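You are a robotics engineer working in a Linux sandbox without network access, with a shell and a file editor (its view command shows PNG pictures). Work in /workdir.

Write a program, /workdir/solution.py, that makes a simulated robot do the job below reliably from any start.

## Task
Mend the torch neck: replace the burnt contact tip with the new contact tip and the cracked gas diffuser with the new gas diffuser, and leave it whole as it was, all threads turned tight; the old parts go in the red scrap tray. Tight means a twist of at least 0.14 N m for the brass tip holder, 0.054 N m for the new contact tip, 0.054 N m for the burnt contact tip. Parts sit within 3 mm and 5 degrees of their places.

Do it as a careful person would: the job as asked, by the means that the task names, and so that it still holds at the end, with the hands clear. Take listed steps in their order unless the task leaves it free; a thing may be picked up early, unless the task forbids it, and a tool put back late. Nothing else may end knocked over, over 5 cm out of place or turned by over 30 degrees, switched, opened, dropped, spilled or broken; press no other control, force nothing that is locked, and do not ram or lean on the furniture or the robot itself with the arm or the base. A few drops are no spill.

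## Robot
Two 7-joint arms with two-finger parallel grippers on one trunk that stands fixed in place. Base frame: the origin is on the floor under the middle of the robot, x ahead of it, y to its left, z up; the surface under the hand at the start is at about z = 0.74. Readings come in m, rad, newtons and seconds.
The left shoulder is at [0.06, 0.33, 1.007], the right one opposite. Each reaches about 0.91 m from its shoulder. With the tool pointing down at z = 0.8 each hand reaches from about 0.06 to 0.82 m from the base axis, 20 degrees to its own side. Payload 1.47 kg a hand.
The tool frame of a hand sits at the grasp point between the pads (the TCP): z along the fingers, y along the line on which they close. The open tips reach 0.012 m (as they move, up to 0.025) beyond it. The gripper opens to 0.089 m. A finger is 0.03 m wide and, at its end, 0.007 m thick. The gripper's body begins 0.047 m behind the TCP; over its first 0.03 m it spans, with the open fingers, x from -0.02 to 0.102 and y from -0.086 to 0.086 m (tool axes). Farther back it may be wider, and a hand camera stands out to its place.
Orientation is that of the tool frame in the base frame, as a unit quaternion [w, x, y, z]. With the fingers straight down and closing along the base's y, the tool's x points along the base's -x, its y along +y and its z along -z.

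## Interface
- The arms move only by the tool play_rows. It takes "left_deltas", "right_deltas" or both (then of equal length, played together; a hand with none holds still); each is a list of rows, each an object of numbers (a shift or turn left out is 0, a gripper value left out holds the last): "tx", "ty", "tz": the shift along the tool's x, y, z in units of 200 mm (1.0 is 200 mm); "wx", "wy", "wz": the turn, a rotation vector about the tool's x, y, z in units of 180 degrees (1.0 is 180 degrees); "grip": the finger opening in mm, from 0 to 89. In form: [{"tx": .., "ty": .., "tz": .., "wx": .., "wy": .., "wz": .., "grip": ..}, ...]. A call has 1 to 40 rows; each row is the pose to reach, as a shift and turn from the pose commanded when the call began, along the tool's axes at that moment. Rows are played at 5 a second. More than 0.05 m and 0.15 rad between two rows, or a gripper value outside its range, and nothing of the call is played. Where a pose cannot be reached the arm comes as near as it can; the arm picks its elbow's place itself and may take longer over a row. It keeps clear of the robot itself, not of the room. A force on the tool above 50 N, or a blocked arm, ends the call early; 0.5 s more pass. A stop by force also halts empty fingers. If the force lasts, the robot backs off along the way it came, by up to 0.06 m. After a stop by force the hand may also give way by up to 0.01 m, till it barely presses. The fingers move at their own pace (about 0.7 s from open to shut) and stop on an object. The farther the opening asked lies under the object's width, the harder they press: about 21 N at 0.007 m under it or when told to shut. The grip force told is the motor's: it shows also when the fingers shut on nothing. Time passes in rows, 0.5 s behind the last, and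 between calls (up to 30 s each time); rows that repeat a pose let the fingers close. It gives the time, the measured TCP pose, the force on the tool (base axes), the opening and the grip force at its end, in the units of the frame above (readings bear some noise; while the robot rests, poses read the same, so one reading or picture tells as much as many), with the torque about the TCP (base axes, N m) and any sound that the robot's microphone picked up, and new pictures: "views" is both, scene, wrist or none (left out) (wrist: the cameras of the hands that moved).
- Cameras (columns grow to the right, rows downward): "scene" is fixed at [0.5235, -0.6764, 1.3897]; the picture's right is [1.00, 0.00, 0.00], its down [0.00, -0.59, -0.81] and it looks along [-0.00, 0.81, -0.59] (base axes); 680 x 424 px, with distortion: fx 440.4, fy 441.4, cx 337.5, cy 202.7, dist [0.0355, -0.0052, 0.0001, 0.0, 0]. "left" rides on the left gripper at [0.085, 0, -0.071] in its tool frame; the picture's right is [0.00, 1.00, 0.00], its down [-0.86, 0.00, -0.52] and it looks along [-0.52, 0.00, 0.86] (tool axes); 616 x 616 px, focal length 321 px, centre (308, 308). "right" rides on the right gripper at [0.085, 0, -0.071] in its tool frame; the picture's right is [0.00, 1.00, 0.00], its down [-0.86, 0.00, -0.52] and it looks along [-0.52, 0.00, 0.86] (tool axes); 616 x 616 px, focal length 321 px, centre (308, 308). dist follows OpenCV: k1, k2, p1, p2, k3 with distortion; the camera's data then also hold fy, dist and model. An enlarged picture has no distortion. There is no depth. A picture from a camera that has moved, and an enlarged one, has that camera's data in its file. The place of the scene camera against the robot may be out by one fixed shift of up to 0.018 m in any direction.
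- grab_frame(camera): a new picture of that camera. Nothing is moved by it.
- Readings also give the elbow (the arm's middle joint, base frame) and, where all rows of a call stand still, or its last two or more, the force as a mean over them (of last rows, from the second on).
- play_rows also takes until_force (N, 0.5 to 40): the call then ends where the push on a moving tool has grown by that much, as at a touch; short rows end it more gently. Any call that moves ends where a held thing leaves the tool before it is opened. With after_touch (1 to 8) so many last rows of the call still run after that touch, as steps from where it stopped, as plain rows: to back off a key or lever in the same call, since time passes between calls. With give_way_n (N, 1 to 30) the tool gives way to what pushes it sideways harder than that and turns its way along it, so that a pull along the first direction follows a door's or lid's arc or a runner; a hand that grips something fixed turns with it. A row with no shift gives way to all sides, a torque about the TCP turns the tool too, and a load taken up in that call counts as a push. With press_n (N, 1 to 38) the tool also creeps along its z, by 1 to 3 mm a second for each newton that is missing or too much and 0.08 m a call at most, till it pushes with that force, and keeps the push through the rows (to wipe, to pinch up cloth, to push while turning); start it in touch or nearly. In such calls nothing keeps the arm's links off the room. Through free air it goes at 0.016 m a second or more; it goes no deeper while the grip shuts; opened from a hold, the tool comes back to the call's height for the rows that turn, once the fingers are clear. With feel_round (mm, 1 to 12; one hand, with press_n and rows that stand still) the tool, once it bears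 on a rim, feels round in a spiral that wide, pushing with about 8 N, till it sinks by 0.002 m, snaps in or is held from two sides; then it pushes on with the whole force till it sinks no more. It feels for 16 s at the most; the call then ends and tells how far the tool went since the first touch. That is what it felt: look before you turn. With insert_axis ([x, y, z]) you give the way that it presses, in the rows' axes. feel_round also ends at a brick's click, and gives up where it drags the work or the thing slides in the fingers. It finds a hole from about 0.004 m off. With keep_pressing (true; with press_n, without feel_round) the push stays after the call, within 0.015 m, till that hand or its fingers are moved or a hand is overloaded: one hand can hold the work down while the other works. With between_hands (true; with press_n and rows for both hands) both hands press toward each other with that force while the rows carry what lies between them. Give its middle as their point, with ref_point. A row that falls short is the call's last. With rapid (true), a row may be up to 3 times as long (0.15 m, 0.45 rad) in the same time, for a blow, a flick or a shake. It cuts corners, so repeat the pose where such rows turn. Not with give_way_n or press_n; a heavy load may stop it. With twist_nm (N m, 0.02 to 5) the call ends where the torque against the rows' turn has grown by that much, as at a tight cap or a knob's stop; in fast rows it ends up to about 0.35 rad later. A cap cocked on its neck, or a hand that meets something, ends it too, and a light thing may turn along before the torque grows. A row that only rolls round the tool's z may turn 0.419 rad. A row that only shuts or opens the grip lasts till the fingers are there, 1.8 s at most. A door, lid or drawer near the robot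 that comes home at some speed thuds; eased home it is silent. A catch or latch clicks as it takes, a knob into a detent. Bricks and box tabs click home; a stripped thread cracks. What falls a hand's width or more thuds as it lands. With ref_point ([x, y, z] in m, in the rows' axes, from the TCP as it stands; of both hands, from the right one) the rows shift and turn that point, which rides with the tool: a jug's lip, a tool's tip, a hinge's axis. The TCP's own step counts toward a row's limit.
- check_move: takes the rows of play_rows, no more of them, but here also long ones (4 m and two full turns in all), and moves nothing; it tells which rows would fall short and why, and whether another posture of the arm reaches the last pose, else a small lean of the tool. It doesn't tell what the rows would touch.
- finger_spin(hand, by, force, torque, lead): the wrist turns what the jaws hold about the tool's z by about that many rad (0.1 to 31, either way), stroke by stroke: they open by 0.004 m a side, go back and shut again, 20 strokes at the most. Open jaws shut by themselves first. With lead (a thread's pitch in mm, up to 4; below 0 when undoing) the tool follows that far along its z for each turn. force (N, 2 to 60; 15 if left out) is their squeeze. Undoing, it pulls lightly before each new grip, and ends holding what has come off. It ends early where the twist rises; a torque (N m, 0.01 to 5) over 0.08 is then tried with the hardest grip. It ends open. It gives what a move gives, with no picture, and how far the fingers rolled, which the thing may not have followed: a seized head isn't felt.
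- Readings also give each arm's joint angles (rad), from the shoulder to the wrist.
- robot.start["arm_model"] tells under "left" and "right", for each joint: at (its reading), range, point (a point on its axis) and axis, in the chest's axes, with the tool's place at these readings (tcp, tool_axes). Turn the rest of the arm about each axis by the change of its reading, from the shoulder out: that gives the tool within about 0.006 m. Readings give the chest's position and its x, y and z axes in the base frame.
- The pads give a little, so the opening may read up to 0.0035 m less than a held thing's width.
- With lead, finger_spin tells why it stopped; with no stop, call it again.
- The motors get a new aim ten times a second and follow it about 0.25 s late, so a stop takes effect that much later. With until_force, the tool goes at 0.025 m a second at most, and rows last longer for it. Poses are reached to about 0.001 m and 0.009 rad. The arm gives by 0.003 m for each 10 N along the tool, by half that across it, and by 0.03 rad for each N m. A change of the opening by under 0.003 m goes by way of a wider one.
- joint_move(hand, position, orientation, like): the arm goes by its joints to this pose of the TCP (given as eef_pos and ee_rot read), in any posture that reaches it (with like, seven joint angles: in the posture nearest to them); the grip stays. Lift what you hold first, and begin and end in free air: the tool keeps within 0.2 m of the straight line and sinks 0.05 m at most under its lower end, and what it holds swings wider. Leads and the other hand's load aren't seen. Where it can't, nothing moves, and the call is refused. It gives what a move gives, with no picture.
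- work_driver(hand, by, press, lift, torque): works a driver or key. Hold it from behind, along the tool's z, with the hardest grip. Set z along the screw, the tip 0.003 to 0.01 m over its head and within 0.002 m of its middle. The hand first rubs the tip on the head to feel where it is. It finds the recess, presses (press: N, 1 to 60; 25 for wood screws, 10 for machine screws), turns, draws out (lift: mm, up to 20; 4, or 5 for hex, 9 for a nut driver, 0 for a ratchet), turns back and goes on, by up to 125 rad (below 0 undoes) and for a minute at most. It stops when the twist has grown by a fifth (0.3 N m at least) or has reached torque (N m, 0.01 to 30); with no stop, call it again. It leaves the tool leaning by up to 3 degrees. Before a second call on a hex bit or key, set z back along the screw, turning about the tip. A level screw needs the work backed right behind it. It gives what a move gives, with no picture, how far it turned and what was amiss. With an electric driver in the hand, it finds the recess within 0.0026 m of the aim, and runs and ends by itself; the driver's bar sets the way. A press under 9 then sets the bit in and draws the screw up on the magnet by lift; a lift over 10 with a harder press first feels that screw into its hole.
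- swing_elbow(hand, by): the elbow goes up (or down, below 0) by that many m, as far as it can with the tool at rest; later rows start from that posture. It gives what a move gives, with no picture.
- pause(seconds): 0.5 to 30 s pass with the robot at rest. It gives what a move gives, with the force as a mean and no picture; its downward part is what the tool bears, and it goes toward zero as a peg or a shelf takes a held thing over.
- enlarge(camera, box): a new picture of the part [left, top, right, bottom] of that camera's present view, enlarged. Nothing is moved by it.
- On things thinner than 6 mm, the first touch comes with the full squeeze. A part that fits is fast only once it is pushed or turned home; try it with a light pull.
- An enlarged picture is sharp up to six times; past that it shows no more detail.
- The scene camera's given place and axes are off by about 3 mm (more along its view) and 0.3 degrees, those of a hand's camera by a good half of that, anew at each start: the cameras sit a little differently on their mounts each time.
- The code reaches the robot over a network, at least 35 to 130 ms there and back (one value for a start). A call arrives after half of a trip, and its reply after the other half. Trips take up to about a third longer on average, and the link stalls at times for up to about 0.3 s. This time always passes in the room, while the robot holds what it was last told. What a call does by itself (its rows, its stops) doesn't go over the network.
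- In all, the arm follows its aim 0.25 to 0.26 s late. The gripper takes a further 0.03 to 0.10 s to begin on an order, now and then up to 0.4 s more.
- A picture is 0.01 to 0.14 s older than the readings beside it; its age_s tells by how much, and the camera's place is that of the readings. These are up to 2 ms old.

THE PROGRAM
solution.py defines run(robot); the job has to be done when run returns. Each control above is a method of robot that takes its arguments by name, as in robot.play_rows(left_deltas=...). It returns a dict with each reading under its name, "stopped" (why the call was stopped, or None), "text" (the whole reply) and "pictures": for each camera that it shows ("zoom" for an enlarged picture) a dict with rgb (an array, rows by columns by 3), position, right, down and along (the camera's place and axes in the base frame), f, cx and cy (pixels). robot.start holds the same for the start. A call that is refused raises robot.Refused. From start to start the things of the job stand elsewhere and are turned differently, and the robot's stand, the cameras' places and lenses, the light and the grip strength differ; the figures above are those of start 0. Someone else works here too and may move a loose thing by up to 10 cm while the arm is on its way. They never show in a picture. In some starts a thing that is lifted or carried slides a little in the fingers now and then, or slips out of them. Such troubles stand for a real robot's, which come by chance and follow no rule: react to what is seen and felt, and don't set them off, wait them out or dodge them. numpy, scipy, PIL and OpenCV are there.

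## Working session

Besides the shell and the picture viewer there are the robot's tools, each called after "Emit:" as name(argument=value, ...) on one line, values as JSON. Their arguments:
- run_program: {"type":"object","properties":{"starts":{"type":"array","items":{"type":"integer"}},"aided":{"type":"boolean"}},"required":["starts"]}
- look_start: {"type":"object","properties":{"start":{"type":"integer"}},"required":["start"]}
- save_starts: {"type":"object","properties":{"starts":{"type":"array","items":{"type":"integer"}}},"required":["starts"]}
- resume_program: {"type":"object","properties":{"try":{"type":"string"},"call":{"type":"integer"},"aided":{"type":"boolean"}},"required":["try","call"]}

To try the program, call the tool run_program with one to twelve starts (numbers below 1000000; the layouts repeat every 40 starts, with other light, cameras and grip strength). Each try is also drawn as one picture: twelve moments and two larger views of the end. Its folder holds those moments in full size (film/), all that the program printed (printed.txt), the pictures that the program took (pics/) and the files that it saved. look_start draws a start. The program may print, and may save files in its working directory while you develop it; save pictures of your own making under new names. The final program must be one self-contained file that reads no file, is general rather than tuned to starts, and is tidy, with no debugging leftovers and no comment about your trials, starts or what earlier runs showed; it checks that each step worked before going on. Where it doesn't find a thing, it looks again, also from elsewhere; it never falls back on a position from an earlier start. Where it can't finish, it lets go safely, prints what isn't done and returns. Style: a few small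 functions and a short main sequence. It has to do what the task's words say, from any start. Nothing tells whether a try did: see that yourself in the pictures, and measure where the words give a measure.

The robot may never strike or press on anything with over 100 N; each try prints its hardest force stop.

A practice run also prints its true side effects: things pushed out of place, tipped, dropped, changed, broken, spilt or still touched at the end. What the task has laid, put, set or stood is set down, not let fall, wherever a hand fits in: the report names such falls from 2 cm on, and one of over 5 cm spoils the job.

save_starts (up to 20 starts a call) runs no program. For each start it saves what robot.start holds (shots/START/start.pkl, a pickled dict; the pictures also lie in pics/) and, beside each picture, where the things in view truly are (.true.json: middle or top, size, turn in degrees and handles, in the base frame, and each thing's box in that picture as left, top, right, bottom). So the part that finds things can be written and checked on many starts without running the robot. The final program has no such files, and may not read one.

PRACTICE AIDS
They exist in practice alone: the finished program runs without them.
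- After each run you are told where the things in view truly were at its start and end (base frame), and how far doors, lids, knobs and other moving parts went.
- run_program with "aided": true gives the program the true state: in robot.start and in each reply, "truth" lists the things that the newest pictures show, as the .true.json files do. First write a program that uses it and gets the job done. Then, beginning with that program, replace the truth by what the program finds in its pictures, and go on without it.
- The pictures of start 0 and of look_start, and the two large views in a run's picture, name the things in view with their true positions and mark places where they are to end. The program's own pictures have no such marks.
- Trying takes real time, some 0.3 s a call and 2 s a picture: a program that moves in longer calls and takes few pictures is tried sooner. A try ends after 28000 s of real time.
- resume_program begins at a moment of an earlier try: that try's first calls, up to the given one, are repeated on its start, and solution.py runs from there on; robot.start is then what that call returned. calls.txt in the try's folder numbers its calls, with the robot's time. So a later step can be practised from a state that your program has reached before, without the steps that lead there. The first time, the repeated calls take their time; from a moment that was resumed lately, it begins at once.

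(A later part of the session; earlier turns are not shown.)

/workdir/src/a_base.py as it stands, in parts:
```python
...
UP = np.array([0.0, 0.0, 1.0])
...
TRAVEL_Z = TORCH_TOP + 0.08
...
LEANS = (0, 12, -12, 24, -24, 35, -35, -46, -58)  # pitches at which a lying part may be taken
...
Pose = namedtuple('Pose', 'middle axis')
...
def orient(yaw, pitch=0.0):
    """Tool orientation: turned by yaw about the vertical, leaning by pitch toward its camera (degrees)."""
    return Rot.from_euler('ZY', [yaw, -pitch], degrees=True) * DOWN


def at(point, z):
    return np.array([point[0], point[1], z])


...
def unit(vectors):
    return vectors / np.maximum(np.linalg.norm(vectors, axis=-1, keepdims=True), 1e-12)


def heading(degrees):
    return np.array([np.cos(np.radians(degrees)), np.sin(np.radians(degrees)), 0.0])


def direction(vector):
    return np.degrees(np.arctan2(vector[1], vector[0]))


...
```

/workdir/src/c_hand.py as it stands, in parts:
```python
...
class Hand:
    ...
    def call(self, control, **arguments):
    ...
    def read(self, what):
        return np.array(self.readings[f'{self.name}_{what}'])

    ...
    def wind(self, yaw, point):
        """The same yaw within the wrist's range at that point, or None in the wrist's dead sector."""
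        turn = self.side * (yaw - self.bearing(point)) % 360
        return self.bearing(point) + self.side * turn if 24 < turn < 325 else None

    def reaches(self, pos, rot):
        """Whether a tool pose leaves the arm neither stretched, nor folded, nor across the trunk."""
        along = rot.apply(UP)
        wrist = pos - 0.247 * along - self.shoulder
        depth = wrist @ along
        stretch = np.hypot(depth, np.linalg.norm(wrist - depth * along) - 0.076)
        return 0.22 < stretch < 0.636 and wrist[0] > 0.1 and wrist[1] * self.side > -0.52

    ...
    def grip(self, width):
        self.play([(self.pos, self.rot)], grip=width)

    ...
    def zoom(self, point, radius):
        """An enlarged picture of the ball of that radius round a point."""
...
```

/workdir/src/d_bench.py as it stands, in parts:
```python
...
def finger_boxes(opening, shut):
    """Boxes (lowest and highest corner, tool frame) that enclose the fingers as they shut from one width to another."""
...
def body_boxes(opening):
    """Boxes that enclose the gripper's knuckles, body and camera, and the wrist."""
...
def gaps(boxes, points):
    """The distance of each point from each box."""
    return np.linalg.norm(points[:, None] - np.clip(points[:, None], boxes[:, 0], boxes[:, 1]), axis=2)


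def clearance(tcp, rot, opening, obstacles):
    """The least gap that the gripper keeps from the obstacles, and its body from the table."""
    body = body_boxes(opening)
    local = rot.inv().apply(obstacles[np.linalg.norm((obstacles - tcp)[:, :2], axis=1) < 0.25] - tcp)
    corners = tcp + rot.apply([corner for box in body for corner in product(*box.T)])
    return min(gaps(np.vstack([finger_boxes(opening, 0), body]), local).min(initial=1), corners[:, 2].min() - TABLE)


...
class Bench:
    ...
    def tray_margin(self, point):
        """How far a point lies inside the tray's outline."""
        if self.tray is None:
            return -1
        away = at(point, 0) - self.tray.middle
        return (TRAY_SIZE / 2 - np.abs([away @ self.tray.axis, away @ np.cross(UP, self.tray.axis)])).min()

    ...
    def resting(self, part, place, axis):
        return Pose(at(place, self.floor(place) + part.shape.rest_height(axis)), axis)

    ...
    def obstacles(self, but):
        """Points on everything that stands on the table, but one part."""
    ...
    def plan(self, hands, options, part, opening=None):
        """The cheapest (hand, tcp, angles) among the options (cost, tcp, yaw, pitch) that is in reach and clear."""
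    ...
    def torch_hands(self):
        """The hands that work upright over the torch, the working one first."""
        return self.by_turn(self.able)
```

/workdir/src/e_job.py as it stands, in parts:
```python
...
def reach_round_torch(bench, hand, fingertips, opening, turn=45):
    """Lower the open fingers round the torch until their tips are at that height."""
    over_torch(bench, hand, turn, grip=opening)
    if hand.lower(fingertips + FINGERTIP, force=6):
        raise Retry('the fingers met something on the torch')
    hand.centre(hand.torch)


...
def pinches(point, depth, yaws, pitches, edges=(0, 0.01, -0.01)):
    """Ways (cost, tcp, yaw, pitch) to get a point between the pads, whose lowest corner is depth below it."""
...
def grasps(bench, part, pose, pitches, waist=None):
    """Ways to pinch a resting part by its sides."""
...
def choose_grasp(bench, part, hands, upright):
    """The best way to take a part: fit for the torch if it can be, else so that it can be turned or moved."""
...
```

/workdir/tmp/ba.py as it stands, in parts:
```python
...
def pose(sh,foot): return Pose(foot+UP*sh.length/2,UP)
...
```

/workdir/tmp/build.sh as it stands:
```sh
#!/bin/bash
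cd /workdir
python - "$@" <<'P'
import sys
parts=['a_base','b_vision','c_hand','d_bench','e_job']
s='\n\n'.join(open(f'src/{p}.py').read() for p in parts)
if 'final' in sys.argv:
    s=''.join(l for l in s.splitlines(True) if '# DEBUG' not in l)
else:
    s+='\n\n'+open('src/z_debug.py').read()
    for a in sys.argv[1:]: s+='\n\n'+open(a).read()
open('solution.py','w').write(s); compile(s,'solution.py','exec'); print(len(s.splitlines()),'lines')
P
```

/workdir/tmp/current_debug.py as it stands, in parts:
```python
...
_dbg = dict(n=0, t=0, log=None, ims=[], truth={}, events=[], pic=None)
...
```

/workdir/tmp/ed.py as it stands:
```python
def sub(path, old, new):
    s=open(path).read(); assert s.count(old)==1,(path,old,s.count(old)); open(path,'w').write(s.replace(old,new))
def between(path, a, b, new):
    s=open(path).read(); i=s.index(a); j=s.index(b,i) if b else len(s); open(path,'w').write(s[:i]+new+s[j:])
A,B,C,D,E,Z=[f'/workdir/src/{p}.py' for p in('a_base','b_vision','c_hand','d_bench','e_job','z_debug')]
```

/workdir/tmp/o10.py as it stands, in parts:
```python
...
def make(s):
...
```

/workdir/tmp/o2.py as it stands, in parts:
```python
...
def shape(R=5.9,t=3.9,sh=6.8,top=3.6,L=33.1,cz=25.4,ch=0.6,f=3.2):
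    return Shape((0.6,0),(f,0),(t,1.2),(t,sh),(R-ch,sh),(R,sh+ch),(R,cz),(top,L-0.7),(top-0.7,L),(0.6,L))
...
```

Emit:
run_program(starts=[0,17,1,5,12,15,18,21,24,34], aided=true)

```text
start 0: the program ran to its end; ended at 875 s after 513 calls; force stops 0; side effects: none; picture: runs/034_start0/film.png
truly, at the start (base frame, m): new gas diffuser middle [0.503, 0.086, 0.749], turned 62.0 degrees; new contact tip middle [0.532, 0.311, 0.756], turned -14.0 degrees; copper nozzle middle [0.595, 0.0, 0.879], turned -90.0 degrees; burnt contact tip middle [0.595, 0.0, 0.904], turned -90.0 degrees; neck scrap tray top [0.532, -0.197, 0.744], turned -63.0 degrees
truly, at the end (base frame, m): new contact tip middle [0.595, 0.0, 0.904], turned -119.0 degrees; copper nozzle middle [0.595, 0.001, 0.879], turned -102.0 degrees; burnt contact tip middle [0.522, -0.179, 0.76], turned -101.0 degrees; cracked gas diffuser middle [0.543, -0.215, 0.753], turned -148.0 degrees; neck scrap tray top [0.532, -0.197, 0.744], turned -63.0 degrees; red scrap tray middle [0.532, -0.197, 0.752], turned -63.0 degrees
t 875.1 105 e nozzle is nowhere to be seen | 428 tact tip is nowhere to be seen

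start 17: the program ran to its end; ended at 967 s after 562 calls; force stops 0; side effects: none; picture: runs/034_start17/film.png
truly, at the start (base frame, m): new gas diffuser middle [0.61, 0.112, 0.749], turned -110.0 degrees; new contact tip middle [0.593, -0.119, 0.746], turned 1.0 degrees; copper nozzle middle [0.545, -0.05, 0.879], turned -90.0 degrees; burnt contact tip middle [0.545, -0.05, 0.904], turned -90.0 degrees; neck scrap tray top [0.551, -0.246, 0.744], turned -106.0 degrees; red scrap tray middle [0.551, -0.246, 0.752], turned -106.0 degrees
truly, at the end (base frame, m): new gas diffuser middle [0.545, -0.05, 0.883], turned -113.0 degrees; new contact tip middle [0.545, -0.05, 0.904], turned -171.0 degrees; copper nozzle middle [0.545, -0.05, 0.879], turned -85.0 degrees; burnt contact tip middle [0.56, -0.223, 0.75], turned 179.0 degrees; cracked gas diffuser middle [0.546, -0.267, 0.753], turned -30.0 degrees; neck scrap tray top [0.551, -0.246, 0.744], turned -106.0 degrees; red scrap tray middle [0.551, -0.246, 0.752], turned -106.0 degrees
t 967.2

start 1: the program ran to its end; ended at 934 s after 571 calls; force stops 0; side effects: neck nozzle on the floor; picture: runs/034_start1/film.png
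truly, at the start (base frame, m): new gas diffuser middle [0.478, 0.24, 0.749], turned 164.0 degrees; new contact tip middle [0.464, 0.095, 0.756], turned 133.0 degrees; copper nozzle middle [0.545, 0.05, 0.879], turned -90.0 degrees; burnt contact tip middle [0.545, 0.05, 0.904], turned -90.0 degrees; neck scrap tray top [0.564, -0.133, 0.744], turned -121.0 degrees
truly, at the end (base frame, m): brown insulator middle [0.545, 0.05, 0.86], turned -90.0 degrees; new gas diffuser middle [0.545, 0.05, 0.883], turned 77.0 degrees; brass tip holder middle [0.545, 0.05, 0.879], turned -103.0 degrees; new contact tip middle [0.545, 0.05, 0.904], turned 153.0 degrees; cracked gas diffuser middle [0.558, -0.156, 0.753], turned 153.0 degrees
Stopped, as the nozzle is nowhere to be seen. Not done: putting the nozzle back.
t 934.2 420 user is no longer where it was | 704 e nozzle is nowhere to be seen | 741 e nozzle is nowhere to be seen | 778 e nozzle is nowhere to be seen | 814 e nozzle is nowhere to be seen | 854 e nozzle is nowhere to be seen | 892 e nozzle is nowhere to be seen | 932 e nozzle is nowhere to be seen | 932 e nozzle is nowhere to be seen

start 5: the program ran to its end; ended at 649 s after 335 calls; force stops 0; side effects: none; picture: runs/034_start5/film.png
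truly, at the start (base frame, m): new gas diffuser middle [0.454, -0.087, 0.749], turned 94.0 degrees; new contact tip middle [0.603, 0.241, 0.756], turned 54.0 degrees; copper nozzle middle [0.595, 0.0, 0.879], turned -90.0 degrees; burnt contact tip middle [0.595, 0.0, 0.904], turned -90.0 degrees; neck scrap tray top [0.617, -0.186, 0.744], turned -95.0 degrees
truly, at the end (base frame, m): new contact tip middle [0.595, 0.0, 0.904], turned -10.0 degrees; copper nozzle middle [0.595, 0.0, 0.879], turned -102.0 degrees; burnt contact tip middle [0.619, -0.163, 0.75], turned -90.0 degrees; cracked gas diffuser middle [0.616, -0.208, 0.753], turned -168.0 degrees; neck scrap tray top [0.617, -0.188, 0.744], turned -95.0 degrees
t 648.7

start 12: the program ran to its end; ended at 745 s after 405 calls; force stops 0; side effects: none; picture: runs/034_start12/film.png
truly, at the start (base frame, m): new gas diffuser middle [0.377, 0.105, 0.749], turned 59.0 degrees; new contact tip middle [0.461, -0.098, 0.756], turned -145.0 degrees; copper nozzle middle [0.545, -0.1, 0.879], turned -90.0 degrees; burnt contact tip middle [0.545, -0.1, 0.904], turned -90.0 degrees; neck scrap tray top [0.465, -0.217, 0.744], turned -58.0 degrees; red scrap tray middle [0.465, -0.217, 0.752], turned -58.0 degrees
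truly, at the end (base frame, m): brown insulator middle [0.545, -0.1, 0.86], turned -90.0 degrees; new gas diffuser middle [0.545, -0.1, 0.883], turned 67.0 degrees; brass tip holder middle [0.545, -0.1, 0.879], turned -103.0 degrees; new contact tip middle [0.545, -0.1, 0.904], turned -137.0 degrees; copper nozzle middle [0.545, -0.1, 0.879], turned -121.0 degrees; burnt contact tip middle [0.456, -0.196, 0.75], turned -135.0 degrees; cracked gas diffuser middle [0.473, -0.236, 0.753], turned -126.0 degrees; neck scrap tray top [0.465, -0.216, 0.744], turned -58.0 degrees; red scrap tray middle [0.465, -0.216, 0.752], turned -58.0 degrees
t 744.5 468  new contact tip did not go in

start 15: the program ran to its end; ended at 742 s after 408 calls; force stops 0; side effects: none; picture: runs/034_start15/film.png
truly, at the start (base frame, m): new gas diffuser middle [0.461, 0.1, 0.749], turned 14.0 degrees; new contact tip middle [0.578, 0.205, 0.756], turned 102.0 degrees; copper nozzle middle [0.595, 0.0, 0.879], turned -90.0 degrees; burnt contact tip middle [0.595, 0.0, 0.904], turned -90.0 degrees; neck scrap tray top [0.48, -0.009, 0.744], turned -94.0 degrees; red scrap tray middle [0.48, -0.009, 0.752], turned -94.0 degrees
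truly, at the end (base frame, m): brown insulator middle [0.595, 0.0, 0.86], turned -90.0 degrees; new gas diffuser middle [0.595, 0.0, 0.883], turned -39.0 degrees; brass tip holder middle [0.595, 0.0, 0.879], turned -104.0 degrees; new contact tip middle [0.595, 0.0, 0.904], turned 97.0 degrees; copper nozzle middle [0.596, 0.0, 0.879], turned -100.0 degrees; burnt contact tip middle [0.482, 0.016, 0.76], turned -149.0 degrees; cracked gas diffuser middle [0.472, -0.029, 0.753], turned -16.0 degrees; neck scrap tray top [0.48, -0.009, 0.744], turned -94.0 degrees
t 741.8 546  new contact tip did not go in

start 18: the program ran to its end; ended at 847 s after 491 calls; force stops 0; side effects: none; picture: runs/034_start18/film.png
truly, at the start (base frame, m): new gas diffuser middle [0.592, -0.015, 0.749], turned -110.0 degrees; new contact tip middle [0.451, 0.219, 0.756], turned 113.0 degrees; copper nozzle middle [0.545, 0.1, 0.879], turned -90.0 degrees; burnt contact tip middle [0.545, 0.1, 0.904], turned -90.0 degrees; neck scrap tray top [0.497, -0.027, 0.744], turned -113.0 degrees; red scrap tray middle [0.497, -0.027, 0.752], turned -113.0 degrees
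truly, at the end (base frame, m): brown insulator middle [0.545, 0.1, 0.86], turned -90.0 degrees; new gas diffuser middle [0.545, 0.1, 0.883], turned -100.0 degrees; brass tip holder middle [0.545, 0.1, 0.879], turned -104.0 degrees; new contact tip middle [0.545, 0.1, 0.904], turned 108.0 degrees; copper nozzle middle [0.544, 0.1, 0.879], turned -114.0 degrees; burnt contact tip middle [0.505, -0.01, 0.75], turned 150.0 degrees; cracked gas diffuser middle [0.489, -0.046, 0.753], turned 174.0 degrees; neck scrap tray top [0.496, -0.03, 0.744], turned -113.0 degrees
t 846.9 507  new contact tip did not go in

start 21: the program ran to its end; ended at 848 s after 482 calls; force stops 0; side effects: none; picture: runs/034_start21/film.png
truly, at the start (base frame, m): new gas diffuser middle [0.606, -0.099, 0.749], turned 1.0 degrees; new contact tip middle [0.574, 0.075, 0.756], turned 165.0 degrees; copper nozzle middle [0.545, 0.0, 0.879], turned -90.0 degrees; burnt contact tip middle [0.545, 0.0, 0.904], turned -90.0 degrees; neck scrap tray top [0.431, -0.096, 0.744], turned -68.0 degrees
truly, at the end (base frame, m): brown insulator middle [0.545, 0.0, 0.86], turned -90.0 degrees; new gas diffuser middle [0.545, 0.0, 0.883], turned 12.0 degrees; brass tip holder middle [0.545, 0.0, 0.879], turned -104.0 degrees; new contact tip middle [0.545, 0.0, 0.904], turned -170.0 degrees; copper nozzle middle [0.545, 0.0, 0.879], turned -133.0 degrees; burnt contact tip middle [0.454, -0.085, 0.75], turned -109.0 degrees; cracked gas diffuser middle [0.44, -0.117, 0.753], turned -154.0 degrees; neck scrap tray top [0.431, -0.096, 0.744], turned -68.0 degrees
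t 848.1

start 24: the program ran to its end; ended at 884 s after 488 calls; force stops 0; side effects: none; picture: runs/034_start24/film.png
truly, at the start (base frame, m): new gas diffuser middle [0.592, -0.006, 0.749], turned 29.0 degrees; new contact tip middle [0.644, 0.225, 0.756], turned 159.0 degrees; copper nozzle middle [0.545, 0.1, 0.879], turned -90.0 degrees; burnt contact tip middle [0.545, 0.1, 0.904], turned -90.0 degrees; neck scrap tray top [0.515, -0.121, 0.744], turned -76.0 degrees
truly, at the end (base frame, m): brown insulator middle [0.545, 0.1, 0.86], turned -90.0 degrees; new gas diffuser middle [0.545, 0.1, 0.883], turned 108.0 degrees; brass tip holder middle [0.545, 0.1, 0.879], turned -105.0 degrees; new contact tip middle [0.545, 0.1, 0.904], turned 16.0 degrees; copper nozzle middle [0.545, 0.1, 0.879], turned 110.0 degrees; burnt contact tip middle [0.51, -0.098, 0.75], turned 15.0 degrees; cracked gas diffuser middle [0.519, -0.142, 0.753], turned -166.0 degrees; neck scrap tray top [0.515, -0.121, 0.744], turned -76.0 degrees
t 884.2

start 34: the program ran to its end; ended at 575 s after 345 calls; force stops 0; side effects: none; picture: runs/034_start34/film.png
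truly, at the start (base frame, m): new gas diffuser middle [0.619, 0.341, 0.749], turned -155.0 degrees; new contact tip middle [0.666, 0.104, 0.756], turned -34.0 degrees; copper nozzle middle [0.595, 0.0, 0.879], turned -90.0 degrees; burnt contact tip middle [0.595, 0.0, 0.904], turned -90.0 degrees; neck scrap tray top [0.48, -0.11, 0.744], turned 111.0 degrees; red scrap tray middle [0.48, -0.11, 0.752], turned 111.0 degrees
truly, at the end (base frame, m): brown insulator middle [0.595, 0.0, 0.86], turned -90.0 degrees; new gas diffuser middle [0.619, 0.341, 0.749], turned -155.0 degrees; brass tip holder middle [0.595, 0.0, 0.879], turned -104.0 degrees; new contact tip middle [0.666, 0.104, 0.756], turned -34.0 degrees; copper nozzle middle [0.436, 0.061, 0.78], turned -87.0 degrees; burnt contact tip middle [0.545, -0.002, 0.746], turned 67.0 degrees; cracked gas diffuser middle [0.489, -0.137, 0.754], turned -165.0 degrees; neck scrap tray top [0.48, -0.11, 0.744], turned 111.0 degrees
Stopped, as the burnt contact tip cannot be grasped. Not done: scrapping the burnt tip, checking the tray, fitting the new diffuser, fitting the new tip, putting the nozzle back.
t 575.3 335  contact tip cannot be grasped | 400 tact tip is nowhere to be seen | 413  contact tip cannot be grasped | 473 tact tip is nowhere to be seen | 488  contact tip cannot be grasped | 554 tact tip is nowhere to be seen | 568  contact tip cannot be grasped | 568  contact tip cannot be grasped
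```

```bash
cd /workdir; f(){ sed 's/ j\[[^]]*\]//; s/np.float64//g' | cut -c1-${1:-200}; }; for s in 12 15 18; do grep -B26 -m1 "did not go in" runs/034_start$s/log.txt | grep "DROPPED\|insert\|felt\|inspect\|RETRY" | f 190; echo; done; awk '/DROPPED burnt/{f=1} f' runs/034_start34/log.txt | grep -v "pause\|colour" | head -14 | f 170; cat tmp/o10.py | head -50
```

```text
[ 440.1]    insert new contact tip: in by [ 1.4711 -0.7607 -6.6925] force [ 0.3 -0.1  0.2]
[ 446.6]    felt round: in by [ 1.6711 -0.4607 -6.4925] force [0.2 0.6 0.5]
[ 454.2]    see#263 inspect new contact tip r s=0.60 same=False tool [ 0.1 -0.4 24.8] ax [ 0.057 -0.    -0.998] exp [ 0.2  0.  19. ] TRUE [-1.7 -0.7 27.7] tilt 1
[ 467.6] RETRY fit_tip: the new contact tip did not go in

[ 515.3] DROPPED new contact tip near [ 0.5938 -0.0007  0.9367]
[ 520.0]    insert new contact tip: in by [ 0.2964  0.0033 -5.4977] force [ 0.7 -0.4  0.4]
[ 527.2]    felt round: in by [ 0.4964 -0.1967 -5.4977] force [0.1 0.3 0.6]
[ 533.6]    see#324 inspect new contact tip l s=0.78 same=False tool [ 0.7 -0.3 26.8] ax [ 0.012 -0.    -1.   ] exp [ 0.3  0.  20.6] TRUE [-0.8 -0.  28.2] tilt 1
[ 546.1] RETRY fit_tip: the new contact tip did not go in

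[ 478.5]    insert new contact tip: in by [ 0.6383  0.4671 -4.7947] force [-3.  -0.8  1.6]
[ 487.7]    felt round: in by [ 0.4383 -0.2329 -3.1947] force [-0.2  0.2 -0.3]
[ 494.6]    see#298 inspect new contact tip l s=0.73 same=False tool [ 1.1 -0.2 24.4] ax [-0.003  0.    -1.   ] exp [ 0.3 -0.  19.7] TRUE [ 0.6 -0.1 24.9] tilt 1
[ 506.8] RETRY fit_tip: the new contact tip did not go in

[ 332.0] DROPPED burnt contact tip near [ 0.4721 -0.0895  1.0003]
[ 333.6]       .146 r play_r 3 {'grip': 0} p[ 0.472  -0.0893  1.0003] a[-60.    0.1] w0.0/16.9 F[ 0.2 -0.2 -0.5] Tz-0.01 
[ 334.7] RETRY scrap: the burnt contact tip slipped out of the fingers
[ 334.7]    tray [ 480. -110.] [ 89. 118.] 21 leaflet 0.95
[ 334.7]    see#149 examine burnt contact tip r s=0.20 [ 0.52   -0.0921  0.7461] ax [-0.37  0.93  0.  ] TRUE [0.545, -0.002, 0.746] tilt 90
[ 334.7]    see#150 examine burnt contact tip r s=0.64 [ 0.5452 -0.0016  0.746 ] ax [-0.92  0.39  0.  ] TRUE [0.545, -0.002, 0.746] tilt 90
[ 334.7]    tray [ 480. -110.] [ 89. 118.] 21 leaflet 0.95
[ 334.7] RETRY scrap: the burnt contact tip cannot be grasped
[ 334.7]    tray [ 480. -110.] [ 89. 118.] 21 leaflet 0.95
[ 334.7]    see#153 examine burnt contact tip r s=0.16 [0.4442 0.0629 0.7461] ax [-0.26 -0.96  0.  ] TRUE [0.545, -0.002, 0.746] tilt 90
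[ 334.7]    see#154 examine burnt contact tip r s=0.20 [ 0.5272 -0.0887  0.7461] ax [-0.37  0.93  0.  ] TRUE [0.545, -0.002, 0.746] tilt 90
[ 334.7]    see#155 examine burnt contact tip r s=0.24 [ 0.654  -0.0342  0.746 ] ax [-0. -1.  0.] TRUE [0.545, -0.002, 0.746] tilt 90
[ 334.7]    see#156 examine burnt contact tip r s=0.22 [0.5615 0.1263 0.7461] ax [-1.   -0.01  0.  ] TRUE [0.545, -0.002, 0.746] tilt 90
[ 342.8]       .157 r play_r 9  p[ 0.4907 -0.0604  1.1489] a[ 0.3 -0.2] w0.0/17.3 F[0.3 0.2 0. ] Tz0.0 
import sys; sys.path.insert(0,'/workdir/tmp')
import numpy as np, glob, json, pickle, cv2, time, types
s='\n\n'.join(open(f'/workdir/src/{p}.py').read() for p in ['a_base','b_vision','c_hand','d_bench','e_job'])
exec(''.join(l for l in s.splitlines(True) if '# DEBUG' not in l))
def make(s):
    start=pickle.load(open(f'shots/{s}/start.pkl','rb')); b=Bench(types.SimpleNamespace(start=start))
    t=json.load(open(glob.glob(f'shots/{s}/pics/*scene*.true.json')[0])); t=t if isinstance(t,list) else t['things']
    b.torch=at([x for x in t if x['name']=='copper nozzle'][0]['centre'],0)
    d=sorted(glob.glob(f'runs/0[12]?_start{s}'))[-1]
    for f in sorted(glob.glob(d+'/pics/*_right.json'))[1:3]:
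        j=json.load(open(f)); rgb=cv2.imread(f[:-4]+'png')
        v=View(dict({k:np.array(x) if isinstance(x,list) else x for k,x in j.items()},rgb=rgb[:,:,::-1].copy()))
        b.hand.look=lambda:v; b.hand.grey=np.median(v.rgb[100:358].reshape(-1,3),axis=0); b.look()
    return b
if __name__=='__main__':
    rng=np.random.default_rng(0); ims=[]; tot={}
    for s in (2,13,14,39,7,9):
        b=make(s)
        for part in (b.nozzle,b.new_tip,b.new_diffuser):
            ob=b.obstacles(part); low=ob[ob[:,2]<TABLE+0.03]
            im=np.full((330,400,3),255,np.uint8); px=lambda p:(int(200-(p[1]-b.torch[1])*700),int(170-(p[0]-b.torch[0])*700))
            for p in low: cv2.circle(im,px(p),1,(200,200,200),-1)
            n=0
            while n<60:
                place=b.torch+np.r_[rng.normal(0,0.1,2),0]; ax=heading(rng.uniform(0,360))
                if place[0]<0.3: continue
                if (place-b.leaflet[0][0])[:2]@unit((b.leaflet[0][1]-b.leaflet[0][0])[:2])>-0.005: continue
                pose=b.resting(part,place,ax); spine=pose.middle+np.outer(np.linspace(-.5,.5,9)*(part.shape.length-part.shape.radius),ax)
                near=low[low[:,2]>b.floor(place)+0.001]
                dmin=np.linalg.norm(spine[:,None,:2]-near[None,:,:2],axis=2).min()-part.shape.radius
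                if dmin<-0.001 or (n%2 and dmin>0.004): continue
                n+=1; part.pose=pose
                if choose_grasp(b,part,b.torch_hands(),True): r='side'
                else:
                    sides=direction(ax)+np.array([90,-90])
                    r='end' if b.plan(b.hands,pinches(pose.middle,part.shape.radius-0.003,sides,LEANS),part,min(part.shape.length+0.014,0.089)) else 'none'
                k=(part.name,'hug' if n%2==0 else 'free'); tot.setdefault(k,dict(side=0,end=0,none=0))[r]+=1
                cv2.line(im,px(spine[0]),px(spine[-1]),dict(side=(0,160,0),end=(255,100,0),none=(0,0,255))[r],3)
            part.pose=None; ims.append(im)
    for k in tot: print(k,tot[k])
    import off; off.sheet(ims[:12],3,'tmp/a.png')
```

View /workdir/runs/034_start34/film.png

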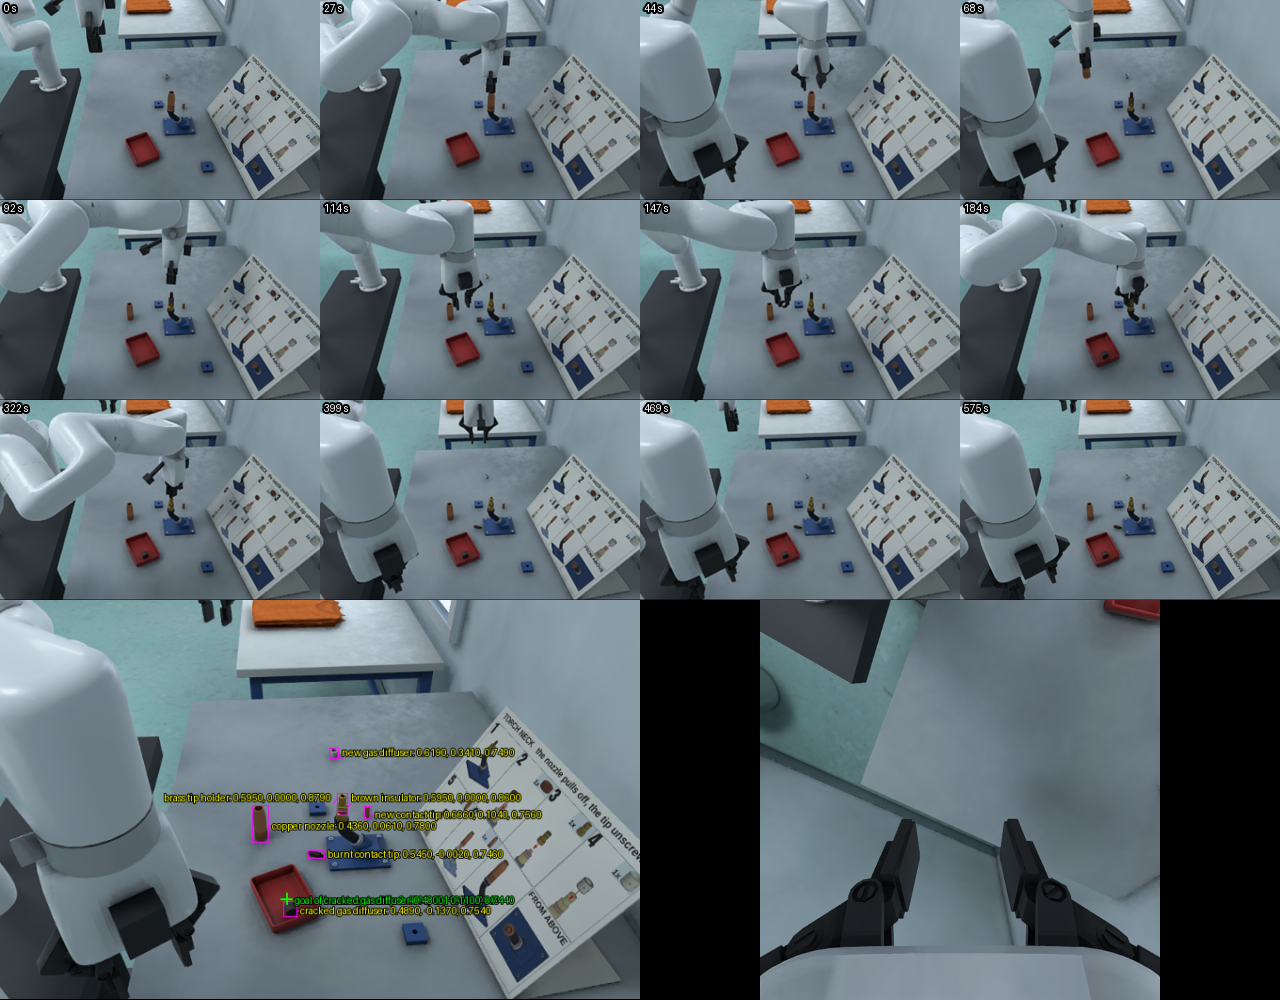

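```bash
cd /workdir; cat > tmp/o11.py <<'P'
exec(open('/workdir/tmp/o10.py').read().split("if __name__")[0].replace("runs/0[12]?_start","runs/034_start"))
b=make(34); b.able=b.hands
b.tray=Pose(np.array([0.48,-0.11,0]),heading(111))
p=b.old_tip; p.pose=Pose(np.array([0.5452,-0.0016,0.746]),unit(np.array([-0.92,0.39,0])))
for noz in (True,False):
    b.nozzle.pose=Pose(np.array([0.436,0.061,0.78]),UP) if noz else None
    print('nozzle',noz, (choose_grasp(b,p,b.hands,False) or [0,0,None])[2])
    ob=b.obstacles(p)
    for cost,tcp,yaw,pitch in grasps(b,p,p.pose,LEANS):
        rot=orient(yaw,pitch); boxes=np.vstack([finger_boxes(p.opening,0),body_boxes(p.opening)])
        g=gaps(boxes,rot.inv().apply(ob-tcp)); i,k=np.unravel_index(g.argmin(),g.shape)
        if noz: print(round(yaw),pitch,f'gap {clearance(tcp,rot,p.opening,ob)*1000:.1f} box {k} at {ob[i].round(3)}',[(h.wind(yaw,tcp) is not None and bool(h.reaches(tcp,rot)),bool(h.reaches(at(tcp,TRAVEL_Z),rot))) for h in b.hands])
P
python tmp/o11.py
```

```text
nozzle True None
157 0 gap 0.0 box 12 at [0.595 0.014 0.92 ] [(True, True), (True, True)]
157 0 gap 0.0 box 12 at [0.583 0.007 0.92 ] [(True, True), (True, True)]
157 0 gap 0.0 box 12 at [0.602 0.012 0.92 ] [(True, True), (True, True)]
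157 12 gap 0.0 box 12 at [0.609 0.    0.92 ] [(True, True), (True, True)]
157 -12 gap 0.0 box 11 at [ 0.583 -0.007  0.908] [(True, True), (True, True)]
157 24 gap 0.0 box 12 at [0.609 0.    0.92 ] [(True, True), (True, False)]
157 -24 gap 0.0 box 10 at [0.581 0.    0.896] [(True, True), (True, True)]
157 35 gap 0.0 box 12 at [0.609 0.    0.92 ] [(True, False), (False, False)]
157 -35 gap 0.0 box 10 at [0.581 0.    0.896] [(True, True), (True, True)]
157 -46 gap 0.0 box 9 at [0.443 0.049 0.793] [(True, True), (True, True)]
157 -58 gap 0.0 box 8 at [0.449 0.061 0.793] [(True, True), (True, True)]
-23 0 gap 0.0 box 12 at [0.595 0.014 0.92 ] [(True, True), (False, True)]
-23 0 gap 0.0 box 12 at [0.602 0.012 0.92 ] [(True, True), (False, True)]
-23 0 gap 0.0 box 12 at [0.583 0.007 0.92 ] [(True, True), (False, True)]
-23 12 gap 0.0 box 9 at [0.581 0.    0.86 ] [(True, True), (False, True)]
-23 -12 gap 0.0 box 12 at [0.609 0.    0.92 ] [(True, True), (False, True)]
-23 24 gap 0.0 box 10 at [0.429 0.049 0.793] [(True, True), (False, True)]
-23 -24 gap 0.0 box 12 at [0.609 0.    0.92 ] [(True, True), (False, False)]
-23 35 gap 0.0 box 10 at [0.424 0.068 0.793] [(True, True), (False, True)]
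-23 -35 gap 0.0 box 12 at [0.609 0.    0.92 ] [(True, False), (False, False)]
-23 -46 gap 0.0 box 11 at [ 0.583 -0.007  0.908] [(False, False), (False, False)]
-23 -58 gap 0.0 box 10 at [0.581 0.    0.908] [(False, False), (False, False)]
nozzle False (np.float64(-22.972721330828662), 24)
```

```bash
cd /workdir; cat > tmp/o12.py <<'P'
exec(open('/workdir/tmp/o10.py').read().split("if __name__")[0].replace("runs/0[12]?_start","runs/034_start"))
import time
b=make(34); b.able=b.hands
b.tray=Pose(np.array([0.48,-0.11,0]),heading(111))
b.nozzle.pose=Pose(np.array([0.436,0.061,0.78]),UP)
old=LEANS; fine=tuple(sorted(range(-60,37,6),key=abs))
p=b.old_tip; p.pose=Pose(np.array([0.5452,-0.0016,0.746]),unit(np.array([-0.92,0.39,0])))
for LEANS in old,fine: print((choose_grasp(b,p,b.hands,False) or [0,0,None])[2])
rng=np.random.default_rng(0)
for part in b.old_tip,b.new_diffuser:
  cases=[]
  while len(cases)<150:
    place=b.torch+np.r_[rng.normal(0,0.05,2),0]
    if -0.035<place[0]-b.torch[0] and abs(place[1]-b.torch[1])<0.055 or b.tray_margin(place)>-0.015 or place[0]>b.torch[0]+0.08: continue
    cases.append(b.resting(part,place,heading(rng.uniform(0,360))))
  for LEANS in old,fine:
    t=time.time(); n=0; e=0
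    for part.pose in cases:
        if not choose_grasp(b,part,b.hands,False):
            n+=1; e+= not b.plan(b.hands,pinches(part.pose.middle,part.shape.radius-0.003,direction(part.pose.axis)+np.array([90,-90]),LEANS),part,part.shape.length+0.014)
    print(part.name,len(LEANS),'no side grasp',n,'nor by the ends',e,f'{(time.time()-t)/150:.2f} s each')
  part.pose=None
P
python tmp/o12.py
```

```text
None
None
burnt contact tip 9 no side grasp 29 nor by the ends 9 0.03 s each
burnt contact tip 17 no side grasp 29 nor by the ends 9 0.04 s each
new gas diffuser 9 no side grasp 32 nor by the ends 11 0.03 s each
new gas diffuser 17 no side grasp 31 nor by the ends 11 0.06 s each
```

```bash
cd /workdir; cat > tmp/o12.py <<'P'
exec(open('/workdir/tmp/o10.py').read().split("if __name__")[0].replace("runs/0[12]?_start","runs/034_start"))
b=make(34); b.able=b.hands
b.tray=Pose(np.array([0.48,-0.11,0]),heading(111))
rng=np.random.default_rng(0)
def skewed(part,skews):
    (m,a),sh=part.pose,part.shape
    for k in skews:
        op=part.opening+sh.length*np.sin(np.radians(abs(k)))*0.5
        w=b.plan(b.hands,pinches(m,sh.radius-0.0015,direction(a)+k+np.array([0,180]),LEANS),part,op)
        if w: return w
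for part in b.old_tip,b.new_diffuser:
  cases=[Pose(np.array([0.5452,-0.0016,0.746]),unit(np.array([-0.92,0.39,0])))]
  while len(cases)<150:
    place=b.torch+np.r_[rng.normal(0,0.05,2),0]
    if -0.035<place[0]-b.torch[0] and abs(place[1]-b.torch[1])<0.055 or b.tray_margin(place)>-0.015 or place[0]>b.torch[0]+0.08: continue
    cases.append(b.resting(part,place,heading(rng.uniform(0,360))))
  for noz in [0.436,0.061,0.78],[0.42,0.16,0.78],None:
    b.nozzle.pose=noz and Pose(np.array(noz),UP)
    n=e=s=se=0
    for part.pose in cases:
        if not choose_grasp(b,part,b.hands,False):
            n+=1; E=not b.plan(b.hands,pinches(part.pose.middle,part.shape.radius-0.003,direction(part.pose.axis)+np.array([90,-90]),LEANS),part,part.shape.length+0.014)
            S=not skewed(part,(15,-15,30,-30)); e+=E; s+=S; se+=E and S
    print(part.name,noz,'no side',n,'nor ends',e,'nor skew',s,'neither',se)
  part.pose=None
P
python tmp/o12.py
```

```text
burnt contact tip [0.436, 0.061, 0.78] no side 29 nor ends 10 nor skew 24 neither 7
burnt contact tip [0.42, 0.16, 0.78] no side 26 nor ends 6 nor skew 23 neither 5
burnt contact tip None no side 26 nor ends 6 nor skew 23 neither 5
new gas diffuser [0.436, 0.061, 0.78] no side 33 nor ends 11 nor skew 15 neither 5
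new gas diffuser [0.42, 0.16, 0.78] no side 29 nor ends 6 nor skew 14 neither 2
new gas diffuser None no side 29 nor ends 6 nor skew 14 neither 2
```

```bash
cd /workdir; grep -h "finger" runs/032_start14[4-7]/log.txt | grep -v "by': -31" | sed 's/ p\[.*!!/ /; s/np.float64//' | cut -c1-230; cat tmp/x4.py
```

```text
[ 178.0]       .132 r finger 0 {'by': 3, 'lead': (1.25), 'torque': 0.2, 'force': 30}  ['fingers rolled: 0.035', 'strokes: 2', 'stopped: the twist at the wrist rose to the torque asked for']
[ 189.6]       .133 r finger 0 {'by': 3, 'lead': (1.25), 'torque': 0.2, 'force': 30}  ['fingers rolled: 0.017', 'strokes: 2', 'stopped: the twist at the wrist rose to the torque asked for']
[ 503.3]       .248 l finger 0 {'by': 31, 'lead': (1.25), 'torque': 0.08, 'force': 20}  ['fingers rolled: 19.199', 'strokes: 7']
[ 535.5]       .249 l finger 0 {'by': 31, 'lead': (1.25), 'torque': 0.08, 'force': 20}  ['fingers rolled: 5.62', 'strokes: 4', 'stopped: the twist at the wrist rose to the torque asked for']
[ 546.6]       .250 l finger 0 {'by': 31, 'lead': (1.25), 'torque': 0.08, 'force': 20}  ['fingers rolled: 0.035', 'strokes: 2', 'stopped: the twist at the wrist rose to the torque asked for']
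[ 140.6]       .96 r finger 0 {'by': 3, 'lead': (1.25), 'torque': 0.2, 'force': 30}  ['fingers rolled: 0.035', 'strokes: 2', 'stopped: the twist at the wrist rose to the torque asked for']
[ 152.1]       .97 r finger 0 {'by': 3, 'lead': (1.25), 'torque': 0.2, 'force': 30}  ['fingers rolled: 0.035', 'strokes: 2', 'stopped: the twist at the wrist rose to the torque asked for']
[ 484.4]       .214 l finger 0 {'by': 31, 'lead': (1.25), 'torque': 0.08, 'force': 20}  ['fingers rolled: 19.199', 'strokes: 7']
[ 516.5]       .215 l finger 0 {'by': 31, 'lead': (1.25), 'torque': 0.08, 'force': 20}  ['fingers rolled: 5.515', 'strokes: 4', 'stopped: the twist at the wrist rose to the torque asked for']
[ 527.8]       .216 l finger 0 {'by': 31, 'lead': (1.25), 'torque': 0.08, 'force': 20}  ['fingers rolled: 0.035', 'strokes: 2', 'stopped: the twist at the wrist rose to the torque asked for']
[ 161.0]       .115 l finger 0 {'by': 3, 'lead': (1.25), 'torque': 0.2, 'force': 30}  ['fingers rolled: 0.035', 'strokes: 2', 'stopped: the twist at the wrist rose to the torque asked for']
[ 172.2]       .116 l finger 0 {'by': 3, 'lead': (1.25), 'torque': 0.2, 'force': 30}  ['fingers rolled: 0.035', 'strokes: 2', 'stopped: the twist at the wrist rose to the torque asked for']
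[ 495.1]       .238 l finger 0 {'by': 31, 'lead': (1.25), 'torque': 0.08, 'force': 20}  ['fingers rolled: 19.373', 'strokes: 7']
[ 528.3]       .239 l finger 0 {'by': 31, 'lead': (1.25), 'torque': 0.08, 'force': 20}  ['fingers rolled: 5.445', 'strokes: 4', 'stopped: the twist at the wrist rose to the torque asked for']
[ 538.8]       .240 l finger 0 {'by': 31, 'lead': (1.25), 'torque': 0.08, 'force': 20}  ['fingers rolled: 0.035', 'strokes: 2', 'stopped: the twist at the wrist rose to the torque asked for']
[ 156.9]       .103 r finger 0 {'by': 3, 'lead': (1.25), 'torque': 0.2, 'force': 30}  ['fingers rolled: 0.035', 'strokes: 2', 'stopped: the twist at the wrist rose to the torque asked for']
[ 168.4]       .104 r finger 0 {'by': 3, 'lead': (1.25), 'torque': 0.2, 'force': 30}  ['fingers rolled: 0.035', 'strokes: 2', 'stopped: the twist at the wrist rose to the torque asked for']
[ 489.0]       .218 r finger 0 {'by': 31, 'lead': (1.25), 'torque': 0.08, 'force': 20}  ['fingers rolled: 20.769', 'strokes: 7']
[ 520.9]       .219 r finger 0 {'by': 31, 'lead': (1.25), 'torque': 0.08, 'force': 20}  ['fingers rolled: 4.102', 'strokes: 4', 'stopped: the twist at the wrist rose to the torque asked for']
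[ 532.0]       .220 r finger 0 {'by': 31, 'lead': (1.25), 'torque': 0.08, 'force': 20}  ['fingers rolled: 0.017', 'strokes: 2', 'stopped: the twist at the wrist rose to the torque asked for']
def probe(hand, label, sign, limits, span, rate=0.5):
    out, y0 = [], hand.angles[0]
    for lim in limits:
        r = hand.call('play_rows', **{hand.name + '_deltas': [dict(wz=sign * d / 180) for d in np.arange(rate, span + 0.01, rate)]}, twist_nm=lim)
        out.append(f"{lim}:{y0 - hand.angles[0]:.1f}{'S' if r['stopped'] else '-'}({r[hand.name + '_torque'][2]:.2f})")
    print(label, ' '.join(out))

def true_yaw(bench, hand, name):
    hand.zoom(at(bench.torch, 0.88), 0.05)
    return _dbg['truth'].get(name, {}).get('yaw')

def run(robot):
    bench = Bench(robot)
    attempt(bench, survey); attempt(bench, remove_nozzle); attempt(bench, scrap, bench.old_diffuser)
    hand = bench.torch_hands()[0]
    reach_round_torch(bench, hand, HEXAGON + 0.0015, 0.032, turn=120 - hand.side * hand.bearing(bench.torch) % 60)
    hand.grip(0)
    print('yaw', true_yaw(bench, hand, 'brass tip holder'))
    probe(hand, 'tighten', 1, [0.06, 0.09, 0.12, 0.15, 0.18, 0.21], 15)
    print('yaw', true_yaw(bench, hand, 'brass tip holder'))
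    probe(hand, 'loosen', -1, [0.05, 0.07, 0.09, 0.11, 0.13, 0.16, 0.2], 5)
    print('yaw', true_yaw(bench, hand, 'brass tip holder'))
    probe(hand, 'back', -1, [0.3], 20, 1)
    print('yaw', true_yaw(bench, hand, 'brass tip holder'))
    probe(hand, 'tighten', 1, [0.06, 0.06, 0.06, 0.09, 0.12, 0.15, 0.18, 0.21, 0.24], 20)
    print('yaw', true_yaw(bench, hand, 'brass tip holder'))
    hand.grip(0.032)
    part = bench.old_tip
    reach_round_torch(bench, hand, part.seat + part.hold, part.opening, turn=150)
    hand.grip(0)
    print('tip yaw', true_yaw(bench, hand, 'burnt contact tip'))
    probe(hand, 'tip tighten', 1, [0.04, 0.05, 0.06, 0.07, 0.08, 0.09], 15)
    print('tip yaw', true_yaw(bench, hand, 'burnt contact tip'))
    probe(hand, 'tip loosen', -1, [0.04, 0.05, 0.06, 0.07, 0.08, 0.09], 5)
    print('tip yaw', true_yaw(bench, hand, 'burnt contact tip'))
    hand.grip(0.03)
```

```bash
cd /workdir; python - <<'P'
exec(open('/workdir/tmp/ed.py').read())
between(D,"    return np.array([((-0.018, -knuckle","def gaps(",'''    return np.array([((-0.018, -knuckle, -0.075), (0.018, knuckle, -0.028)),
                     ((-0.028, -0.052, -0.07), (0.034, 0.052, -0.045)),
                     ((-0.038, -0.052, -0.15), (0.038, 0.052, -0.07)),
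                     ((-0.055, -0.018, -0.117), (0, 0.018, -0.08)),
                     ((0.07, -0.017, -0.1), (0.108, 0.017, -0.065)),
                     ((0, -0.012, -0.13), (0.08, 0.012, -0.08)),
                     ((-0.045, -0.045, -0.3), (0.045, 0.045, -0.15))])


''')
P
cat > tmp/x7.py <<'P'
def ladder(bench, hand, label, name, sign, steps):
    """Turn by small steps and read the mean twist and the part's true yaw."""
    out = []
    def torque():
        return np.mean([hand.call('pause', seconds=1)[hand.name + '_torque'][2] for _ in range(4)])
    def yaw():
        hand.zoom(at(bench.torch, 0.89), 0.05)
        return _dbg['truth'].get(name, {}).get('yaw')
    for d in steps:
        if d: hand.call('play_rows', **{hand.name + '_deltas': [dict(wz=sign * d * k / 4 / 180) for k in (1, 2, 3, 4)]})
        out.append(f'{torque():+.3f}@{yaw()}')
    print(label, ' '.join(out))

def fit_nozzle(bench):
    hand, part = bench.torch_hands()[0], bench.new_tip
    reach_round_torch(bench, hand, part.seat + part.hold, part.opening, turn=150)
    print('open', np.mean([hand.call('pause', seconds=1)[hand.name + '_torque'][2] for _ in range(6)]).round(3))
    hand.grip(0)
    ladder(bench, hand, 'tip, tightening', 'new contact tip', 1, [0, .5, .5, .5, .5, 1, 1, 1, 1])
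    hand.grip(0.03)
    reach_round_torch(bench, hand, part.seat + part.hold, part.opening, turn=150)
    hand.grip(0)
    ladder(bench, hand, 'tip, loosening', 'new contact tip', -1, [0, .5, .5, .5, .5, 1, 1, 2, 2, 4, 4, 8])
    hand.grip(0.03)
P
tmp/build.sh tmp/x7.py
```

```text
1349 lines
```

Emit:
run_program(starts=[4,9,36], aided=true)

```text
start 4: the program ran to its end; ended at 703 s after 357 calls; force stops 0; side effects: none; picture: runs/035_start4/film.png
truly, at the start (base frame, m): new gas diffuser middle [0.496, 0.042, 0.749], turned 128.0 degrees; new contact tip middle [0.512, -0.158, 0.756], turned 90.0 degrees; copper nozzle middle [0.595, -0.1, 0.879], turned -90.0 degrees; burnt contact tip middle [0.595, -0.1, 0.904], turned -90.0 degrees; neck scrap tray top [0.595, -0.306, 0.744], turned -88.0 degrees
truly, at the end (base frame, m): brown insulator middle [0.595, -0.1, 0.86], turned -90.0 degrees; new gas diffuser middle [0.595, -0.1, 0.883], turned -164.0 degrees; brass tip holder middle [0.595, -0.1, 0.879], turned -104.0 degrees; new contact tip middle [0.595, -0.1, 0.904], turned 105.0 degrees; copper nozzle middle [0.436, -0.061, 0.78], turned -83.0 degrees; burnt contact tip middle [0.594, -0.283, 0.76], turned -157.0 degrees; cracked gas diffuser middle [0.597, -0.326, 0.753], turned -158.0 degrees; neck scrap tray top [0.595, -0.306, 0.744], turned -88.0 degrees; red scrap tray middle [0.595, -0.306, 0.752], turned -88.0 degrees
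open 0.005
tip, tightening +0.020@83.0 -0.002@83.0 -0.003@83.0 +0.013@83.0 +0.025@83.0 +0.053@83.0 +0.043@83.0 +0.052@83.0 +0.038@83.0
tip, loosening +0.013@83.0 -0.020@83.0 -0.053@84.0 -0.055@84.0 -0.048@84.0 -0.030@85.0 -0.030@86.0 -0.062@88.0 -0.062@90.0 -0.055@94.0 -0.048@97.0 -0.013@105.0
t 703.3 calls 357

start 9: the program ran to its end; ended at 995 s after 588 calls; force stops 0; side effects: none; picture: runs/035_start9/film.png
truly, at the start (base frame, m): new gas diffuser middle [0.552, 0.084, 0.749], turned -128.0 degrees; new contact tip middle [0.649, -0.074, 0.756], turned -47.0 degrees; copper nozzle middle [0.645, 0.05, 0.879], turned -90.0 degrees; burnt contact tip middle [0.645, 0.05, 0.904], turned -90.0 degrees; neck scrap tray top [0.551, -0.094, 0.744], turned -19.0 degrees
truly, at the end (base frame, m): brown insulator middle [0.645, 0.05, 0.86], turned -90.0 degrees; new gas diffuser middle [0.645, 0.051, 0.883], turned 53.0 degrees; brass tip holder middle [0.645, 0.05, 0.879], turned -106.0 degrees; new contact tip middle [0.645, 0.05, 0.904], turned 155.0 degrees; copper nozzle middle [0.404, 0.01, 0.78], turned -95.0 degrees; burnt contact tip middle [0.532, -0.089, 0.76], turned -142.0 degrees; cracked gas diffuser middle [0.573, -0.101, 0.753], turned -126.0 degrees; neck scrap tray top [0.551, -0.094, 0.744], turned -19.0 degrees
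open -0.007
tip, tightening -0.017@152.0 +0.018@152.0 -0.035@152.0 -0.013@152.0 -0.005@152.0 +0.005@152.0 -0.003@152.0 +0.033@152.0 +0.015@152.0
tip, loosening +0.000@152.0 -0.035@152.0 -0.053@152.0 -0.025@152.0 -0.052@152.0 -0.057@153.0 -0.028@153.0 -0.035@153.0 -0.030@153.0 -0.007@153.0 -0.045@153.0 -0.043@155.0
t 995.4 calls 588
410 SLID s=0.76 new contact tip by [ 1.5 -1.2  6.3] 0.0 deg
454 RETRY fit_tip: the new contact tip slipped out of the fingers
512 RETRY fit_tip: the new contact tip slipped out of the fingers
558 SLID s=0.65 new contact tip by [-2.2  0.9 -0.9] -4.1 deg
636 RETRY fit_tip: the new contact tip did not go in

start 36: the program ran to its end; ended at 732 s after 396 calls; force stops 0; side effects: none; picture: runs/035_start36/film.png
truly, at the start (base frame, m): new gas diffuser middle [0.405, 0.063, 0.749], turned 13.0 degrees; new contact tip middle [0.581, 0.085, 0.756], turned 8.0 degrees; copper nozzle middle [0.545, 0.0, 0.879], turned -90.0 degrees; burnt contact tip middle [0.545, 0.0, 0.904], turned -90.0 degrees; neck scrap tray top [0.541, -0.115, 0.744], turned 152.0 degrees; red scrap tray middle [0.541, -0.115, 0.752], turned 152.0 degrees
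truly, at the end (base frame, m): brown insulator middle [0.545, 0.0, 0.86], turned -90.0 degrees; new gas diffuser middle [0.545, 0.0, 0.883], turned 18.0 degrees; brass tip holder middle [0.545, 0.0, 0.879], turned -104.0 degrees; new contact tip middle [0.545, 0.0, 0.904], turned 12.0 degrees; copper nozzle middle [0.347, -0.042, 0.78], turned -73.0 degrees; burnt contact tip middle [0.522, -0.104, 0.76], turned -117.0 degrees; cracked gas diffuser middle [0.56, -0.124, 0.753], turned -110.0 degrees; neck scrap tray top [0.541, -0.114, 0.744], turned 152.0 degrees
open 0.01
tip, tightening +0.000@3.0 +0.030@3.0 +0.055@3.0 +0.037@3.0 +0.007@3.0 +0.053@3.0 +0.008@3.0 -0.005@3.0 -0.003@3.0
tip, loosening -0.015@3.0 -0.035@3.0 -0.003@3.0 +0.005@3.0 -0.033@3.0 -0.015@3.0 -0.030@3.0 -0.028@3.0 +0.003@3.0 -0.010@3.0 -0.035@5.0 -0.030@12.0
t 732.4 calls 396
78 RETRY remove_nozzle: the nozzle slipped out of the fingers
```

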